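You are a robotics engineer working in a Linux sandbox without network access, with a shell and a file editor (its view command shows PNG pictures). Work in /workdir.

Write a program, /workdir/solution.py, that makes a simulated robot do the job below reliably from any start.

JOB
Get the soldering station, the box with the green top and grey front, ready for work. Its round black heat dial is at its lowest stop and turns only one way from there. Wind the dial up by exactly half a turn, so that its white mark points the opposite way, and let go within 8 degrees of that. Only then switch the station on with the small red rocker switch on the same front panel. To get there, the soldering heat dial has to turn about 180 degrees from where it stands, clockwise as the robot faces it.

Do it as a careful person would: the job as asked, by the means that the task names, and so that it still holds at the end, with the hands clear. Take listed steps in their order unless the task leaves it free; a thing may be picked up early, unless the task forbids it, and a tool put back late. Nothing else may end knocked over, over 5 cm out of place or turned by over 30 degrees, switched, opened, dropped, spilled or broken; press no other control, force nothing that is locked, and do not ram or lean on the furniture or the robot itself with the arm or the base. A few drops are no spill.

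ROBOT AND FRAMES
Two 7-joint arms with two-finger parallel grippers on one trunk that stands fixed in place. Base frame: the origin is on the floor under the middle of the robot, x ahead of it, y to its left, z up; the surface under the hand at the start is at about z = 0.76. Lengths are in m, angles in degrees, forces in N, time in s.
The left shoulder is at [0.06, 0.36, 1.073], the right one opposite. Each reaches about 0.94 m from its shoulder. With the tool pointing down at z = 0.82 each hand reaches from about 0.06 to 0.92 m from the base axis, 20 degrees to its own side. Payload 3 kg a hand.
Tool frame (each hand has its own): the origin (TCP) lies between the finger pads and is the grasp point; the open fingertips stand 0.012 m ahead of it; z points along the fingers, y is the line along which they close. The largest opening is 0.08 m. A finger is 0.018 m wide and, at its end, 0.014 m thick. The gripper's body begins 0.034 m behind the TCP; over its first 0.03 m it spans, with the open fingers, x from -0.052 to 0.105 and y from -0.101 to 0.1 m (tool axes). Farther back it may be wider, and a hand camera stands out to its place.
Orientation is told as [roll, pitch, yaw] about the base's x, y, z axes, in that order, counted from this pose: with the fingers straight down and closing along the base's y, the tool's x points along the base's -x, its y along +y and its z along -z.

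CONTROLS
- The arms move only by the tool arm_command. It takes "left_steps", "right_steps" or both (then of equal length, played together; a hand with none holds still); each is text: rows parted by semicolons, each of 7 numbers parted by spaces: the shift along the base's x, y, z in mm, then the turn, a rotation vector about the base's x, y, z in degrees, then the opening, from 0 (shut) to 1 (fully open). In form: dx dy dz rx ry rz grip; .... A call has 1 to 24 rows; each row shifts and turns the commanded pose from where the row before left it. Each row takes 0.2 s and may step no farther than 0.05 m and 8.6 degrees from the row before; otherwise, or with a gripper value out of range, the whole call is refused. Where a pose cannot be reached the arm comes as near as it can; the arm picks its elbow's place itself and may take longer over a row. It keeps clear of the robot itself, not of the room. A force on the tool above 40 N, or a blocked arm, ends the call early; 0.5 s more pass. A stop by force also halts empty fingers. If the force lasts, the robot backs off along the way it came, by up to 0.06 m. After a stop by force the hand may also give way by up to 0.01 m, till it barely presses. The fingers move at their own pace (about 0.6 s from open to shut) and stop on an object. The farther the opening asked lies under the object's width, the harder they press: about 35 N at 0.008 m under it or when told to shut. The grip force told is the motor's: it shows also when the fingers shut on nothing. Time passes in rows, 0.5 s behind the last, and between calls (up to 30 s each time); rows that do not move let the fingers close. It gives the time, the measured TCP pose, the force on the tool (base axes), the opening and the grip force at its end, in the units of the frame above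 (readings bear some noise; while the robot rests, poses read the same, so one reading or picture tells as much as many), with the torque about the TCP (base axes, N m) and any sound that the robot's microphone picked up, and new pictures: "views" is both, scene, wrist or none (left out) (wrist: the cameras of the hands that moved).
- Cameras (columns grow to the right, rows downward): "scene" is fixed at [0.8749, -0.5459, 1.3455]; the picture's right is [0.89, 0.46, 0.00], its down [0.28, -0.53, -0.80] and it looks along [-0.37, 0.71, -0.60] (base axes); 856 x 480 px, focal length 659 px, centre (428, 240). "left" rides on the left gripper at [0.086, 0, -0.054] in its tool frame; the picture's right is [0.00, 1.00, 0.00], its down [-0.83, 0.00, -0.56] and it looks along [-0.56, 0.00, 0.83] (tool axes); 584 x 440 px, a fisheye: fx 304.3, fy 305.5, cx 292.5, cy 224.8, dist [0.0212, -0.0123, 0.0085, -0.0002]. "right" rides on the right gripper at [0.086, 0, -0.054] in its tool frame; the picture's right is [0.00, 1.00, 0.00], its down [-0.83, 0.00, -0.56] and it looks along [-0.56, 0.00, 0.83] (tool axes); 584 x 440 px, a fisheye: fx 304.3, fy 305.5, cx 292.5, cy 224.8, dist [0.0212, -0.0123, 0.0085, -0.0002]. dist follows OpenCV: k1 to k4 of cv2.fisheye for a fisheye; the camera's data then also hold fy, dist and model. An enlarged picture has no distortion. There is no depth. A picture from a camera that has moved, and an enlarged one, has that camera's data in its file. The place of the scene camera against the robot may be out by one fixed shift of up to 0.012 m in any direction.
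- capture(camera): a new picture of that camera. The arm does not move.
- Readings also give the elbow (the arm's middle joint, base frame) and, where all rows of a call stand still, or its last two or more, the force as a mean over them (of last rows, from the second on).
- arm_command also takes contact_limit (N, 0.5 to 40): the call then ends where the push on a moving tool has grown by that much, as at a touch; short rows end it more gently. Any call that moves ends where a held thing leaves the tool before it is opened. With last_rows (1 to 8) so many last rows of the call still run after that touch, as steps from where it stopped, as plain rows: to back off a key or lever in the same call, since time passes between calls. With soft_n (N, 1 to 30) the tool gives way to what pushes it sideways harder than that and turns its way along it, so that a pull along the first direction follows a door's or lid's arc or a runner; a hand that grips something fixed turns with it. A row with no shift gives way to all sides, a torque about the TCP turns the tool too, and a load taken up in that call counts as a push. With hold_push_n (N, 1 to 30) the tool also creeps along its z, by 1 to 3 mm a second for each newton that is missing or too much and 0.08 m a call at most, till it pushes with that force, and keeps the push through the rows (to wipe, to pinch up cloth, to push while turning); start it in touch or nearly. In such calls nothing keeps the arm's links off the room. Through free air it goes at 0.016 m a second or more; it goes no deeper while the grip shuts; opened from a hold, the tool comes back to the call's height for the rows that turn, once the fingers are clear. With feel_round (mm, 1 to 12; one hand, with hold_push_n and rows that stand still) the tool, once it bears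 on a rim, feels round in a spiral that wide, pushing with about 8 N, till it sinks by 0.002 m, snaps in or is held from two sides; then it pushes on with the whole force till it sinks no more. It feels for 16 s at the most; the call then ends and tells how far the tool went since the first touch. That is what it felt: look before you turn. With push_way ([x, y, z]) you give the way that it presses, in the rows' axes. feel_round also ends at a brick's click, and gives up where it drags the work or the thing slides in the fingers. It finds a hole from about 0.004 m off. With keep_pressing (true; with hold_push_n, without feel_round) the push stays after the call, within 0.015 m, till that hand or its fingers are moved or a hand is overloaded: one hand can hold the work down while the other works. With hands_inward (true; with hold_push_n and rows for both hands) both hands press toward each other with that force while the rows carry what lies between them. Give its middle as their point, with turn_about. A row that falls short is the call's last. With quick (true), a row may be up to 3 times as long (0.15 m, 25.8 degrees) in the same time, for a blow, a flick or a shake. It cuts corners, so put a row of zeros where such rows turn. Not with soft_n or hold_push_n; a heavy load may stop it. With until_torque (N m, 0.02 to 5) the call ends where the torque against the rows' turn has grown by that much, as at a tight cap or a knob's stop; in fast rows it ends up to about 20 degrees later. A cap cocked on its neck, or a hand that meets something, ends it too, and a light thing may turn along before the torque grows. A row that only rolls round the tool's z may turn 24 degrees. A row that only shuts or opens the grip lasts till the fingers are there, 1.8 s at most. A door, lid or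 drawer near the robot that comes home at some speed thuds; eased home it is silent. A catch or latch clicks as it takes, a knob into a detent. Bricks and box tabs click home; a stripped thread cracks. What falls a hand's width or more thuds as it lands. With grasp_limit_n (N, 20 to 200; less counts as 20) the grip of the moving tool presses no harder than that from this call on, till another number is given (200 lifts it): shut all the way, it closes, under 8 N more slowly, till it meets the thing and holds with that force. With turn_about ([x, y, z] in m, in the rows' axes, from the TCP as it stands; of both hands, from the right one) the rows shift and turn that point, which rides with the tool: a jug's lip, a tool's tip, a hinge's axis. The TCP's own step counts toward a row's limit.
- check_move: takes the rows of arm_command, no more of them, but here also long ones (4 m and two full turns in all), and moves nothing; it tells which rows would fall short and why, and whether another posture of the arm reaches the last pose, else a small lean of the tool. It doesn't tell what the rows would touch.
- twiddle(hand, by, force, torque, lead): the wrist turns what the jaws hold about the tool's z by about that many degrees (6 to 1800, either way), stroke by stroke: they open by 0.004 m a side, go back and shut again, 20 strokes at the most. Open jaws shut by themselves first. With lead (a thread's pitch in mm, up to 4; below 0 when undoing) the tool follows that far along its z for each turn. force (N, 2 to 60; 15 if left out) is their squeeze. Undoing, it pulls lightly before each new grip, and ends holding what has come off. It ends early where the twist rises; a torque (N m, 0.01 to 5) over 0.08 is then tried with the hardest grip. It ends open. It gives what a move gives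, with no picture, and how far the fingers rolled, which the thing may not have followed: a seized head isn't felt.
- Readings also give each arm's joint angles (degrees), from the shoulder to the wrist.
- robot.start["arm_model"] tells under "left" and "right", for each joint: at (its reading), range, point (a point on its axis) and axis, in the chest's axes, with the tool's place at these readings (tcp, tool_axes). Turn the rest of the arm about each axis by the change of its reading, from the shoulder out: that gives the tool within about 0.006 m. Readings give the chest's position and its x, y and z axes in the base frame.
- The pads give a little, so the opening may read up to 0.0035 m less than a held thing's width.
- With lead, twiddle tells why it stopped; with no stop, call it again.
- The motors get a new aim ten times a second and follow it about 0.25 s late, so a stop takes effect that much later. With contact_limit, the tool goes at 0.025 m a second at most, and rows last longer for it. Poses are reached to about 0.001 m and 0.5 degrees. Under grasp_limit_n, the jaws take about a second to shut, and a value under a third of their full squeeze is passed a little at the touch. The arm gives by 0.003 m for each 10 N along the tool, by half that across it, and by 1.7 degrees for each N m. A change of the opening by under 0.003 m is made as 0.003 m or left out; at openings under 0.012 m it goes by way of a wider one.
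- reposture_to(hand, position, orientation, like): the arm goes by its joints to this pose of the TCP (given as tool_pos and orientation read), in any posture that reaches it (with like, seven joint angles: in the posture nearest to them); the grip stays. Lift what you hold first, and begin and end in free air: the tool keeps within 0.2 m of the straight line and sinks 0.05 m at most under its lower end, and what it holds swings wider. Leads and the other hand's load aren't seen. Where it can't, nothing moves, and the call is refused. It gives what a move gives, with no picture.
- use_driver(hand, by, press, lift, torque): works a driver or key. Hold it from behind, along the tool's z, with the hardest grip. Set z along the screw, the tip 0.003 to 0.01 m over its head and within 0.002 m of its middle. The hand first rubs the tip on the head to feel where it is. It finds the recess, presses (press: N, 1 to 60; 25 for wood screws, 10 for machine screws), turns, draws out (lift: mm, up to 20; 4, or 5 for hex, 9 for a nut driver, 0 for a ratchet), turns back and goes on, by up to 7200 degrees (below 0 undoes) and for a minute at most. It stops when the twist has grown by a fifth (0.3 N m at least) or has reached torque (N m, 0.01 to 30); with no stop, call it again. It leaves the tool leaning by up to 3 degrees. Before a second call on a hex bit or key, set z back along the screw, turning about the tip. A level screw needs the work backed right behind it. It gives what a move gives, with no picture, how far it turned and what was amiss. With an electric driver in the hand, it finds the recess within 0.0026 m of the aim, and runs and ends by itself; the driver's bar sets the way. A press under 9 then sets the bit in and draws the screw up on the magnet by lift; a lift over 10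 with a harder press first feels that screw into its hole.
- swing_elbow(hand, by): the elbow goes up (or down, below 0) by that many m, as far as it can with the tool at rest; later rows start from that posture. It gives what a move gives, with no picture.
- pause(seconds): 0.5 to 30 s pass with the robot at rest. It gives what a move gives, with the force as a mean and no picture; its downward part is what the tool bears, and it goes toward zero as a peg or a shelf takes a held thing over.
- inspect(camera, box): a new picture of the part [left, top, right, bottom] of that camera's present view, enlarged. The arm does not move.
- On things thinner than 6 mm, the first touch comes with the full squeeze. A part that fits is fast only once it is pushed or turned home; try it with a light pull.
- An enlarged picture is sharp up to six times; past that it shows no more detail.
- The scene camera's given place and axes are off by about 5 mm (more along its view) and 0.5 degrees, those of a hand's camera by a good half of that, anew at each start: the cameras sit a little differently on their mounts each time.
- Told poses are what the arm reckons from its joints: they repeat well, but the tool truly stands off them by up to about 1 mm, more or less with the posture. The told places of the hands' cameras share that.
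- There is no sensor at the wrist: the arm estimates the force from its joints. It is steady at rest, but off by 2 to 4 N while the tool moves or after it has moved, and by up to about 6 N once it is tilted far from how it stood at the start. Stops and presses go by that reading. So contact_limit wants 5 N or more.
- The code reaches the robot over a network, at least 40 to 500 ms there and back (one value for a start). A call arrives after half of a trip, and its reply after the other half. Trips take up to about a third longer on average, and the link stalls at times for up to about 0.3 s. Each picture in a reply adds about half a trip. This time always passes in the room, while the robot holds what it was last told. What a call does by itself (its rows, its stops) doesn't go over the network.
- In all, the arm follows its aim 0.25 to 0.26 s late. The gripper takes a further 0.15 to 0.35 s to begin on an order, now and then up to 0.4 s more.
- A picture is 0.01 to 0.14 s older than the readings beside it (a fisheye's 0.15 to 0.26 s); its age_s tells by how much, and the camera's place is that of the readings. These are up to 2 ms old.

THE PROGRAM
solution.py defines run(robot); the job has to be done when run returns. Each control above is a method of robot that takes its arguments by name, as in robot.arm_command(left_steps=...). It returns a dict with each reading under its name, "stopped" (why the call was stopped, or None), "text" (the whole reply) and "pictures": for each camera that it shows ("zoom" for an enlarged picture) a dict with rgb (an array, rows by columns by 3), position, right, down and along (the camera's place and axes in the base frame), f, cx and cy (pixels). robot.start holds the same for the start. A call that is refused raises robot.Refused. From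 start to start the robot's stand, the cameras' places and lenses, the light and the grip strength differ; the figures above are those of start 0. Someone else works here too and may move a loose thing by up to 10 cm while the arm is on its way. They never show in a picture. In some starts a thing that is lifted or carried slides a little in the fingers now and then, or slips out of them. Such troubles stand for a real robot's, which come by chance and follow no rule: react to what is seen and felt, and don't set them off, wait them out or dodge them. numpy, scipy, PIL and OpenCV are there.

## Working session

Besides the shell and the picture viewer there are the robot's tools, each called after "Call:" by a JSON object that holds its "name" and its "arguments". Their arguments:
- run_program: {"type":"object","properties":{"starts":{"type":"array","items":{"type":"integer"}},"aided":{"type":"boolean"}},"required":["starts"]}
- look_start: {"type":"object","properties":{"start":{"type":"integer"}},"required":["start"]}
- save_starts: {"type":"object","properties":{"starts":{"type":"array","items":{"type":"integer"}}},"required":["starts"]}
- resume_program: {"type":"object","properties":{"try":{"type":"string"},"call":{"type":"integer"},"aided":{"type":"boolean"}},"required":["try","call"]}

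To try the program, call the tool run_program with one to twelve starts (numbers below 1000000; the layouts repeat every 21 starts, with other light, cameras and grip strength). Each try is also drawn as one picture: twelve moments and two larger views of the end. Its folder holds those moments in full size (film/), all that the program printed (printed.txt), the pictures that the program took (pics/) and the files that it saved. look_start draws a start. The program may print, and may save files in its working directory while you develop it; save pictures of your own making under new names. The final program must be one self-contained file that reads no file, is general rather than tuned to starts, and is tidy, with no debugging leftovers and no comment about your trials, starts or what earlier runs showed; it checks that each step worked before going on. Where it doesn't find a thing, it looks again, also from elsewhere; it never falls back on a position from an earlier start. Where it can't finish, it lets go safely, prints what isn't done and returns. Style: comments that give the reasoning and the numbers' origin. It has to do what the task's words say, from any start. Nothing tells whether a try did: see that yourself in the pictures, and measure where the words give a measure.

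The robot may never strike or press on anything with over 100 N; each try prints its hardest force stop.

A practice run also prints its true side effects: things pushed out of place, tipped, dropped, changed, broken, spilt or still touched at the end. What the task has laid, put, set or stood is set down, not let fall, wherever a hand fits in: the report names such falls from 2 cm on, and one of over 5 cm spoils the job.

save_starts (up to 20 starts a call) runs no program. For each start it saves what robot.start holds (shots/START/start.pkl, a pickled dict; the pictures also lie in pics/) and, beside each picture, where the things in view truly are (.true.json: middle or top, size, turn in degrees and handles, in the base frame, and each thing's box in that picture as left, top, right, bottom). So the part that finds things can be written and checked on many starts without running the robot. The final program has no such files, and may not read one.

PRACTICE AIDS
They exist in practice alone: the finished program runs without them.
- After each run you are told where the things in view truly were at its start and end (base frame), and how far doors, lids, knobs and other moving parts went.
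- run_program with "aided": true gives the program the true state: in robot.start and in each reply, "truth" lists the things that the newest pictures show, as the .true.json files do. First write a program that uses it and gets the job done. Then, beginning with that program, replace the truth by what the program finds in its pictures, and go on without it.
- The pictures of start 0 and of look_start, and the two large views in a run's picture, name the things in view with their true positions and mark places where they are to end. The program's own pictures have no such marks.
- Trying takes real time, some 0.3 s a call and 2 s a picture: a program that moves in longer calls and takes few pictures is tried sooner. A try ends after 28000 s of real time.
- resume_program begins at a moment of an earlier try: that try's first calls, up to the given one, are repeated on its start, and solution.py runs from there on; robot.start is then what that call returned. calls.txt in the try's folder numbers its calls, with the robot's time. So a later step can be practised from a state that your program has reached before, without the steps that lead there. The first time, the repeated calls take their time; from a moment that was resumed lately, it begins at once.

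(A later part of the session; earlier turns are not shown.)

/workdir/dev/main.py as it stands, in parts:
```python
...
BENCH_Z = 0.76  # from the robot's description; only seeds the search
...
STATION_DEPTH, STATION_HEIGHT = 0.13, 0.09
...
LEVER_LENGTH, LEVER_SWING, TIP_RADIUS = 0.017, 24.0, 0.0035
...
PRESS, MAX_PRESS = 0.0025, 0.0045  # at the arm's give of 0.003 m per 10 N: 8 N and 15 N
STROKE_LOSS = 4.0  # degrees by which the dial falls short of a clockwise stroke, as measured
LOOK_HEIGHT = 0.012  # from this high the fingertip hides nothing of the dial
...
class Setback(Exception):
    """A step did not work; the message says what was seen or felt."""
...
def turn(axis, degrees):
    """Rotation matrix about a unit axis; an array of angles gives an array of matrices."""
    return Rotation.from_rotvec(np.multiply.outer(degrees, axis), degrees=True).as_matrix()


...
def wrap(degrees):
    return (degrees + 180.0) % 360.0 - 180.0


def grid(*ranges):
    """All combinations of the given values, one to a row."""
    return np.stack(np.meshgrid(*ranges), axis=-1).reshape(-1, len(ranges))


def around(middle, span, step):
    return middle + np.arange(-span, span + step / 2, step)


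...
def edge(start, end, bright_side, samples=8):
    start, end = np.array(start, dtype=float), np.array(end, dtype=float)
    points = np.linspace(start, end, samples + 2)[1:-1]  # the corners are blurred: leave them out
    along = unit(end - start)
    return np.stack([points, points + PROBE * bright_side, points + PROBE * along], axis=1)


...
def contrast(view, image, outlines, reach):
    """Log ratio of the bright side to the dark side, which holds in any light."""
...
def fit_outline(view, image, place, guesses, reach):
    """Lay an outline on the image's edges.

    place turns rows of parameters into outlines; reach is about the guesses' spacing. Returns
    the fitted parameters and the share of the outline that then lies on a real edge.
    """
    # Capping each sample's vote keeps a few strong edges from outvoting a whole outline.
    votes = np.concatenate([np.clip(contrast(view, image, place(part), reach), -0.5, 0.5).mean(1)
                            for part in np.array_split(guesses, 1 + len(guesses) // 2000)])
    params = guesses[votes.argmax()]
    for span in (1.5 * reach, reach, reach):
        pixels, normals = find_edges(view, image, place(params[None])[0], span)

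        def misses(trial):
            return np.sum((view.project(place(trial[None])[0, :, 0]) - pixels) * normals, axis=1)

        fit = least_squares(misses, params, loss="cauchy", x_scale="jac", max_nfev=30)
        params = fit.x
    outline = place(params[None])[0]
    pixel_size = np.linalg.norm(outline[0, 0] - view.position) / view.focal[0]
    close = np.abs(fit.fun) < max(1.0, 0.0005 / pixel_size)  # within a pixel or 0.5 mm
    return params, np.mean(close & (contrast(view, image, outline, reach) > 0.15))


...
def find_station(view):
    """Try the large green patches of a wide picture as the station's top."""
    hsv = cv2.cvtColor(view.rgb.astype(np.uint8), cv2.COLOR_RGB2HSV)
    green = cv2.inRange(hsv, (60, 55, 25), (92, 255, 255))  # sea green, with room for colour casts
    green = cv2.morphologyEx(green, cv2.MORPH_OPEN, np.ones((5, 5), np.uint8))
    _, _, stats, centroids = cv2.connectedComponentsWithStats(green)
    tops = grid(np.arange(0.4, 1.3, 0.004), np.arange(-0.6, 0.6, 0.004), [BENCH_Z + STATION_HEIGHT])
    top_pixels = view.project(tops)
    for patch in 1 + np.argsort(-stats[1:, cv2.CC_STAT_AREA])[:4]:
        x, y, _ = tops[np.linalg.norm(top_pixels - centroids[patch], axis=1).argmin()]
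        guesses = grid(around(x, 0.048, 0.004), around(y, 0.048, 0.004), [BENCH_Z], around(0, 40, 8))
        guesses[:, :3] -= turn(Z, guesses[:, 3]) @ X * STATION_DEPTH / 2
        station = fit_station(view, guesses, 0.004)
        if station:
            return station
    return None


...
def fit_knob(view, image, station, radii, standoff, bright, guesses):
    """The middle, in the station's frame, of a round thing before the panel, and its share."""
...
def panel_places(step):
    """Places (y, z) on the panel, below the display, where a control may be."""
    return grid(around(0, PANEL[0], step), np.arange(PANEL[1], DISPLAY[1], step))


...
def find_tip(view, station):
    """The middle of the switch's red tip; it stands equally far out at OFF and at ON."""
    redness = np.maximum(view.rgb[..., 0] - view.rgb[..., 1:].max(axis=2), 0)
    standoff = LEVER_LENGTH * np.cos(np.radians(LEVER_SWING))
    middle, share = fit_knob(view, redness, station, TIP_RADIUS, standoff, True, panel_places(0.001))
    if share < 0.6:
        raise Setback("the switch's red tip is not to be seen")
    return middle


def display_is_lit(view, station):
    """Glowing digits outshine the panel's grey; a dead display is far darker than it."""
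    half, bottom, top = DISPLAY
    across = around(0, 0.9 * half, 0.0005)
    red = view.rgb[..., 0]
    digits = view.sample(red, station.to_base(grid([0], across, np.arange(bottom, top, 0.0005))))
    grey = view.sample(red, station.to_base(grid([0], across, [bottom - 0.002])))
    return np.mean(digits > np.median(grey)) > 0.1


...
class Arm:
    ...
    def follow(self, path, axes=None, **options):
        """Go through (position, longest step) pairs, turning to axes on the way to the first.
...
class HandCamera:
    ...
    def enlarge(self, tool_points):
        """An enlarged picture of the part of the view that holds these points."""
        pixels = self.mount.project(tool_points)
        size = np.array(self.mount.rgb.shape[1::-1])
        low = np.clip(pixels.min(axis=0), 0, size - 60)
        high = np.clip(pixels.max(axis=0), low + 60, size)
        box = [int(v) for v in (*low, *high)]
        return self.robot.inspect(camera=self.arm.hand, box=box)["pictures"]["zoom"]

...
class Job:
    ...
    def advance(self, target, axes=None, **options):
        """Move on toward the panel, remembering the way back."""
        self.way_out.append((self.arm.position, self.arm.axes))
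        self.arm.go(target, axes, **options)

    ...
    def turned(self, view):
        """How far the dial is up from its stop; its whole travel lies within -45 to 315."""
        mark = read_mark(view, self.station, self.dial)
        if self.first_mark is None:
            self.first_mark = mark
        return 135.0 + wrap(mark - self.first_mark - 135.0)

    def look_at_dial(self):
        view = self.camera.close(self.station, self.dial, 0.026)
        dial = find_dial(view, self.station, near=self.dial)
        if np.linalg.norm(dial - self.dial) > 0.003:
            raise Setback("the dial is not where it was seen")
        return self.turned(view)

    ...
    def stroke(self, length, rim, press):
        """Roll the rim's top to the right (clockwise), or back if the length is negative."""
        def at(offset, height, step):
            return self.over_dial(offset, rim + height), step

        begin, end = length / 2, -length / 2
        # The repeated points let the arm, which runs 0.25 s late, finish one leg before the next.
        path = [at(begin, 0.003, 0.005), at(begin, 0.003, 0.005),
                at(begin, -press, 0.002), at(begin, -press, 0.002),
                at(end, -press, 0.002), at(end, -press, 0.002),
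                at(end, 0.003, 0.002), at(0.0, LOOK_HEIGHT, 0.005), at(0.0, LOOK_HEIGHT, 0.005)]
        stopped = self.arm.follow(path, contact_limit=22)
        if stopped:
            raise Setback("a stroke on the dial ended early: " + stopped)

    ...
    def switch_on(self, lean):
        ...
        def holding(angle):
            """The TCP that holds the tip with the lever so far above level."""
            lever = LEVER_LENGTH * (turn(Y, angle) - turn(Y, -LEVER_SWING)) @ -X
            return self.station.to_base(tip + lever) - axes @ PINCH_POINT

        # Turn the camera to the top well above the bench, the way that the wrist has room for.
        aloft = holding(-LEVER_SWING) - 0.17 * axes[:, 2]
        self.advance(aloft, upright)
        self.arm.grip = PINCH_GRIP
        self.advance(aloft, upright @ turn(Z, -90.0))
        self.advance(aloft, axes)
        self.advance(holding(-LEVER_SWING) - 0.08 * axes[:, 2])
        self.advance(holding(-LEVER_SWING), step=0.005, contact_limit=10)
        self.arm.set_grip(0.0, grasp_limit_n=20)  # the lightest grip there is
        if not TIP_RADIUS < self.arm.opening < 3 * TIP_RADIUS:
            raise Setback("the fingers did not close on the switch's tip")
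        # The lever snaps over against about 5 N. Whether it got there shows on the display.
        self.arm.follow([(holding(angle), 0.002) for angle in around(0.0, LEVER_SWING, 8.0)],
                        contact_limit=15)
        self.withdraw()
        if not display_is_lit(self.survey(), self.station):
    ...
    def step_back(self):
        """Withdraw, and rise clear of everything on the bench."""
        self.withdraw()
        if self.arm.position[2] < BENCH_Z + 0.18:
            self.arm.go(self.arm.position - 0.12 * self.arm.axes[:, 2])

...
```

```bash
cd /workdir; python3 - <<'E'
s=open('dev/main.py').read()
def rep(a,b):
    global s
    assert s.count(a)==1,a
    s=s.replace(a,b)
rep('''        guesses = grid(around(x, 0.048, 0.004), around(y, 0.048, 0.004), [BENCH_Z], around(0, 40, 8))
''','''        # The patch takes in the rim round the panel, so its middle is only good to 0.05 m.
        guesses = grid(around(x, 0.048, 0.004), around(y, 0.048, 0.004), [BENCH_Z],
                       around(0, 40, 8))
''')
rep('''    middle, share = fit_knob(view, redness, station, TIP_RADIUS, standoff, True, panel_places(0.001))
''','''    middle, share = fit_knob(view, redness, station, TIP_RADIUS, standoff, True,
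                             panel_places(0.001))
''')
rep("STROKE_LOSS = 4.0  # degrees by which the dial falls short of a clockwise stroke, as measured",
    "STROKE_LOSS = 4.0  # first guess of a clockwise stroke's lost motion: 0.0008 m at the rim")
rep('''        """How far the dial is up from its stop; its whole travel lies within -45 to 315."""''',
    '''        """How far the dial is up from its stop, counted from -45 to 315 so as not to wrap."""''')
rep('''        self.advance(holding(-LEVER_SWING) - 0.08 * axes[:, 2])
''','''        # The slow part, which stops at a touch, begins with the fingers above the station's top.
        self.advance(holding(-LEVER_SWING) - 0.10 * axes[:, 2])
''')
rep('''    the fitted parameters and the share of the outline that then lies on a real edge.
''','''    the fitted parameters and the share of the outline that then lies on a real edge. Chance
    edges give a share under a half; the callers ask for more the plainer their thing shows.
''')
rep('''    close = np.abs(fit.fun) < max(1.0, 0.0005 / pixel_size)  # within a pixel or 0.5 mm
    return params, np.mean(close & (contrast(view, image, outline, reach) > 0.15))
''','''    # A real edge lies within a pixel or 0.0005 m, and is 15 % brighter on its bright side.
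    close = np.abs(fit.fun) < max(1.0, 0.0005 / pixel_size)
    return params, np.mean(close & (contrast(view, image, outline, reach) > 0.15))
''')
rep('''    return np.mean(digits > np.median(grey)) > 0.1
''','''    return np.mean(digits > np.median(grey)) > 0.1  # the digits cover a third of the display
''')
rep('''        stopped = self.arm.follow(path, contact_limit=22)
''','''        stopped = self.arm.follow(path, contact_limit=22)  # the hardest press, and friction
''')
rep('''        if np.linalg.norm(dial - self.dial) > 0.003:
''','''        if np.linalg.norm(dial - self.dial) > 0.003:  # more than the fingertip has to spare
''')
rep('''        """Withdraw, and rise clear of everything on the bench."""''','''        """Withdraw, and rise to about twice the station's height over the bench."""''')
rep("if self.arm.position[2] < BENCH_Z + 0.18:","if self.arm.position[2] < BENCH_Z + 2 * STATION_HEIGHT:")
rep('''        low = np.clip(pixels.min(axis=0), 0, size - 60)
''','''        low = np.clip(pixels.min(axis=0), 0, size - 60)  # a smaller box shows no more detail
''')
open('dev/main.py','w').write(s)
E
awk 'length>100{print FILENAME": "FNR": "length}' dev/main.py; cp dev/main.py solution.py; python3 -c "import solution"; sed -n 1,62p solution.py; python3 dev/t1.py | grep -E "knob|on  " | cut -c1-150
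```

```text
"""Wind the soldering station's heat dial up by half a turn, then switch the station on.

Both controls sit about 0.03 m above the bench, and the hand is 0.2 m wide: a hand that
gripped the dial could hardly turn without meeting the bench or what stands beside the
station. So the right hand keeps one attitude, squarely before the panel, and rolls the
dial's rim with one fingertip, stroke by stroke, while its camera reads the white mark.
Then it pinches the switch's red tip and lifts it from OFF to ON.

Lengths are in m and angles in degrees. The station's frame has its origin on the bench
under the middle of the front panel, x into the panel, y to the left and z up.
"""
import cv2
import numpy as np
from scipy.ndimage import gaussian_filter1d, map_coordinates
from scipy.optimize import least_squares
from scipy.spatial.transform import Rotation

BENCH_Z = 0.76  # from the robot's description; only seeds the search

# The station's own sizes, measured in hand camera pictures. Rectangles: half width, bottom, top.
STATION_DEPTH, STATION_HEIGHT = 0.13, 0.09
PANEL = (0.0581, 0.008, 0.080)
DISPLAY = (0.0298, 0.0578, 0.0755)
# The dial's head is a flat ellipsoid on a stem; the mark is a radial bar on its face.
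DIAL_RADIUS, DIAL_HALF_THICKNESS, DIAL_STANDOFF = 0.012, 0.005, 0.014
DIAL_RADII = np.array([DIAL_HALF_THICKNESS, DIAL_RADIUS, DIAL_RADIUS])
MARK_WIDTH, MARK_SPAN = 0.0013, (0.0030, 0.0096)
# The switch is a lever, pivoted in the panel, that swings from below level (OFF) to above (ON).
LEVER_LENGTH, LEVER_SWING, TIP_RADIUS = 0.017, 24.0, 0.0035

# A finger's dark pad in the tool frame, measured likewise: its x and z ranges, and how far
# out from the gripping face it meets the light metal on its camera side and on its rear.
PAD_X, PAD_Z, PAD_SEAMS = (-0.008, 0.0088), (-0.005, 0.010), (0.0092, 0.0079)
MAX_OPENING, FINGER_THICKNESS, FINGERTIP_Z = 0.08, 0.014, 0.012  # from the robot's description

# Leaning the fingers 30 degrees forward keeps the hand's body about 0.015 m off the station's
# top edge, and its camera as far off the bench, level with the dial.
ROLL_LEAN = 30.0
STROKE = 0.0088  # leaves 0.0026 m of the fingertip's thickness spare at each end
PRESS, MAX_PRESS = 0.0025, 0.0045  # at the arm's give of 0.003 m per 10 N: 8 N and 15 N
STROKE_LOSS = 4.0  # first guess of a clockwise stroke's lost motion: 0.0008 m at the rim
LOOK_HEIGHT = 0.012  # from this high the fingertip hides nothing of the dial
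HALF_TURN, AIM, TOLERANCE = 180.0, 3.0, 8.0  # the aim leaves most of the job's tolerance spare

# At the switch the hand is lower still, so its camera has to be on the upper side. A lean of
# 25 degrees then leaves about 0.01 m to the station; the greater ones reach a little farther.
PINCH_LEANS = (25.0, 28.0, 31.0)
PINCH_GRIP = 0.3  # 0.024 m: room round the 0.007 m tip, with the fingers clear of the dial
PINCH_POINT = np.array([0.004, 0.0, 0.005])  # on the pads, toward the corner nearest the panel

# Places (TCP, yaw) high over the near part of the bench from which to look for the station.
LOOKOUTS = (((0.60, -0.06, 1.00), 0), ((0.50, -0.06, 1.06), 0),
            ((0.55, -0.20, 1.08), 15), ((0.55, 0.05, 1.08), -15))
# Places (TCP, station's frame) from which to study the panel: first from afar, then from close
# by with the whole hand still above the station's top, and from the next one after a setback.
# At y = -0.019 the left fingertip (0.047 m left of the TCP) is in line with the dial.
DISTANT_VIEWPOINT = (-0.12, -0.019, 0.16)
VIEWPOINTS = ((-0.06, -0.019, 0.115), (-0.06, -0.04, 0.125), (-0.08, -0.019, 0.13))
LEFT_HAND_PARK = (0.50, 0.36, 1.05)  # before its own shoulder, out of the right hand's way


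class Setback(Exception):
  on      [-0.9  0.3 -0.4] -0.4 dial [-0.7  0.4 -0.7] tip [ 0.7  0.6 -1.2] mark 1.1 lit True [0.88, 0.97, 1.0, 1.0] 0.6s
  knob [-0.1  0.5  0.7 -0.1  0.1  0.1  0.1 -0.1  0.  -0. ] 0.1 [ 9.1 10. ]
  on      [1.  0.2 0.9] -0.4 dial [1.2 0.2 0.7] tip [2.6 0.5 0.1] mark -0.0 lit True [0.88, 0.97, 1.0, 1.0] 0.6s
  knob [ 0.   0.6  0.5 -0.1 -0.   0.1 -0.1 -0. ] 0.3 [ 9.4 10. ]
  on      [-0.3 -0.3  0.4] -0.2 dial [-0.2 -0.4  0.3] tip [ 1.4  0.  -0.3] mark -0.1 lit True [0.88, 0.97, 1.0, 1.0] 0.5s
  knob [ 0.   0.2  1.4  0.2  0.  -0.2 -0.2 -0.1  0.  -0.2] 0.2 [8.8 9.6]
  on      [ 0.6  0.5 -0.1] -0.2 dial [ 0.7  0.4 -0.4] tip [ 2.3  0.7 -0.9] mark -0.7 lit True [0.91, 1.0, 1.0, 1.0] 0.6s
  knob [-0.1  0.7  0.8 -0.4 -0.4 -0.1 -0.1 -0.  -0.  -0.1] 0.7 [ 9.1 10. ]
  on      [ 0.3 -0.3 -0.5] -0.6 dial [ 0.6 -1.2 -0.8] tip [ 1.8 -0.9 -1.3] mark -0.1 lit True [0.88, 1.0, 1.0, 1.0] 0.6s
  knob [-0.   0.5  0.9 -0.1 -0.1  0.1  0.1] 0.4 [ 9.1 10. ]
  on      [-0.   0.4 -0.4] 0.1 dial [-0.1  0.3 -0.7] tip [ 1.8  0.6 -1.2] mark -0.5 lit True [0.88, 0.97, 1.0, 1.0] 0.7s
  knob [-0.1  0.3  0.3 -0.   0.   0.  -0.   0.1 -0.  -0. ] 0.3 [ 8.8 10. ]
  on      [-0.1  1.   0.5] -0.0 dial [-0.1  0.9  0. ] tip [ 1.7  1.1 -0.4] mark 0.3 lit True [0.89, 0.97, 1.0, 0.92] 0.5s
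  knob [-0.1  0.3  0.1 -0.2 -0.5 -0.2] 0.4 [ 9.1 10. ]
  on      [-0.3  0.2 -0. ] -0.0 dial [-0.3  0.2 -0.3] tip [ 1.5  0.4 -0.8] mark -0.6 lit True [0.88, 0.97, 1.0, 1.0] 0.6s
  knob [ 0.1  0.5  0.7  0.  -0.2  0.   0.1] 0.4 [ 9.1 10. ]
```

```bash
cd /workdir; cat > dev/f3.py <<'E'

class Fake:
    def __init__(s,r,deg):
        s.r=r; s.Refused=r.Refused; s.R=turn(Z,deg); s.deg=deg; s.c=np.array([0.6,-0.06,0]); s.start=s.out(r.start)
    def P(s,p): return s.c+s.R@(np.array(p)-s.c)
    def out(s,d):
        d=dict(d)
        if 'right_tool_pos' in d:
            d['right_tool_pos']=s.P(d['right_tool_pos'])
            d['right_orientation']=Rotation.from_matrix(s.R@Rotation.from_euler('xyz',d['right_orientation'],degrees=True).as_matrix()).as_euler('xyz',degrees=True)
        pics={}
        for k,p in (d.get('pictures') or {}).items():
            p=dict(p); p['position']=s.P(p['position'])
            for n in('right','down','along'): p[n]=s.R@p[n]
            pics[k]=p
        d['pictures']=pics; return d
    def arm_command(s,**k):
        if 'right_steps' in k:
            rows=[np.array(r.split(),float) for r in k['right_steps'].split(';')]
            k['right_steps']='; '.join(' '.join('%.4f'%v for v in(*s.R.T@r[:3],*s.R.T@r[3:6],r[6])) for r in rows)
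        return s.out(s.r.arm_command(**k))
    def capture(s,**k): return s.out(s.r.capture(**k))
    def inspect(s,**k): return s.out(s.r.inspect(**k))
_cr=Job.check_result
def _c2(self):
    _cr(self); print('yaw',self.station.yaw); raise Setback('made-up failure')
Job.check_result=_c2
_run2=run
def run(robot): _run2(Fake(robot,15))
E
cat dev/main.py dev/log.py dev/f3.py > solution.py
```

```text
(no output)
```

Call:
{"name": "run_program", "arguments": {"starts": [108]}}

```text
start 108: the program ran to its end; ended at 90 s after 53 calls; force stops 0; side effects: none; picture: runs/015_start108/film.png
truly, at the start (base frame, m): soldering heat dial middle [0.794, 0.008, 0.793], turned to 0.0 degrees (shut 0.0, open 270.0); soldering station switch middle [0.795, -0.053, 0.786], turned to -24.0 degrees (shut -24.0, open 24.0); white charging case lid middle [0.774, 0.216, 0.863], turned to -0.0 degrees (shut 0.0, open 105.0); earbud charging case middle [0.797, 0.222, 0.863], turned 104.0 degrees; cell tester middle [0.615, 0.17, 0.786], turned -90.0 degrees; solder reel middle [0.67, -0.28, 0.774], turned -90.0 degrees; cleaning cloth middle [0.669, 0.304, 0.772], its own corners [[0.633, 0.37, 0.763], [0.628, 0.364, 0.769], [0.611, 0.359, 0.772], [0.633, 0.37, 0.78]], 28% lying open; spray bottle trigger middle [0.833, -0.281, 0.985], turned to -0.0 degrees (shut 0.0, open 20.0); cell test button middle [0.58, 0.141, 0.784], slid to -0.0 (shut 0.0, open 0.002); soldering iron middle [0.634, -0.15, 0.794], turned -180.0 degrees; soldering iron stand middle [0.642, -0.166, 0.781], turned -180.0 degrees; finished repairs tray middle [0.59, -0.41, 0.774], turned -90.0 degrees; spray bottle middle [0.82, -0.315, 0.895], turned -110.0 degrees; metal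 spudger middle [0.572, 0.315, 0.762], turned -102.0 degrees; precision screwdriver middle [0.546, 0.319, 0.764], turned 76.0 degrees; red phone side button middle [0.854, 0.338, 0.855], slid to -0.0 (shut 0.0, open 0.001)
truly, at the end (base frame, m): soldering heat dial middle [0.793, 0.008, 0.793], turned to 181.9 degrees (shut 0.0, open 270.0); soldering station switch middle [0.795, -0.053, 0.795], turned to 24.0 degrees (shut -24.0, open 24.0); soldering iron middle [0.634, -0.15, 0.794], turned -180.0 degrees; alcohol dispenser middle [0.695, 0.05, 0.799], turned -90.0 degrees; length of solder wire middle [0.671, -0.051, 0.76], turned -80.0 degrees; charging circuit board middle [0.61, -0.015, 0.762], turned -82.0 degrees; soldering iron stand middle [0.642, -0.166, 0.781], turned -180.0 degrees; soldering station middle [0.87, -0.02, 0.805], turned -90.0 degrees; spray bottle trigger middle [0.833, -0.281, 0.985], turned to -0.0 degrees (shut 0.0, open 20.0); charging circuit board middle [0.545, -0.005, 0.762], turned -104.0 degrees; cleaning brush middle [0.51, 0.331, 0.767], turned -88.0 degrees; precision screwdriver middle [0.546, 0.319, 0.764], turned 76.0 degrees; metal spudger middle [0.572, 0.315, 0.762], turned -102.0 degrees; solder reel middle [0.67, -0.28, 0.774], turned -90.0 degrees; white earbud middle [0.632, 0.386, 0.767], turned 162.0 degrees; silicone ear tip middle [0.53, 0.09, 0.763], turned -98.0 degrees
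truly, parts that move: soldering heat dial turns from 0 (shut) to 270 (open) degrees: 0 at the start, 0 to 181.9 on the way, 181.9 at the end; soldering station switch turns from -24 (shut) to 24 (open) degrees: -24 at the start, -24 to 24 on the way, 24 at the end; white charging case lid turns from 0 (shut) to 105 (open) degrees: -0 at the start, -0 to -0 on the way, -0 at the end; spray bottle trigger turns from 0 (shut) to 20 (open) degrees: -0 at the start, -0 to -0 on the way, -0 at the end; cell test button slides from 0 (shut) to 2 (open) mm: -0 at the start, -0 to -0 on the way, -0 at the end; red phone side button slides from 0 (shut) to 1 (open) mm: -0 at the start, -0 to -0 on the way, -0 at the end; pliers handle turns from 0 (shut) to 25 (open) degrees: -0 at the start, -0 to -0 on the way, -0 at the end
The dial is wound up by 181.9 degrees and the station is on.
yaw 15.504402870247468
Trying again: made-up failure.
The dial is wound up by 180.9 degrees and the station is on.
yaw 15.481225854296435
Stopped: made-up failure. Not done: check both at the end.
{'fit_pads': [0.97], 'find_station': [0.95, 0.86], 'refit_station': 0.88, 'find_dial': 0.84, 'read_mark': 0.92, 'angle': [0.0, 37.9, 74.2, 106.7, 144.7, 182.1, 180.9, 181.9, 180.9], 'rim': [0.4], 'lit': [(0.0, 0.1), (0.38, 2.5), (0.37, 2.7), (0.39, 3.1)], 'find_tip': 1.0, 'w': [0.0067]}
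```

```bash
cd /workdir; cp dev/main.py solution.py; md5sum solution.py; grep -nE "open\(|pickle|truth|LOG" solution.py; tail -12 solution.py
```

```text
000b3fcc47c7d104f14b60f30aefc6cd  solution.py


def run(robot):
    job = Job(robot)
    try:
        job.do()
    except (Setback, robot.Refused) as trouble:
        print("Stopped: %s. Not done: %s." % (trouble, "; ".join(job.to_do)))
    try:
        job.step_back()
    except (Setback, robot.Refused) as trouble:
        print("The hand could not go all the way back: %s." % trouble)
```

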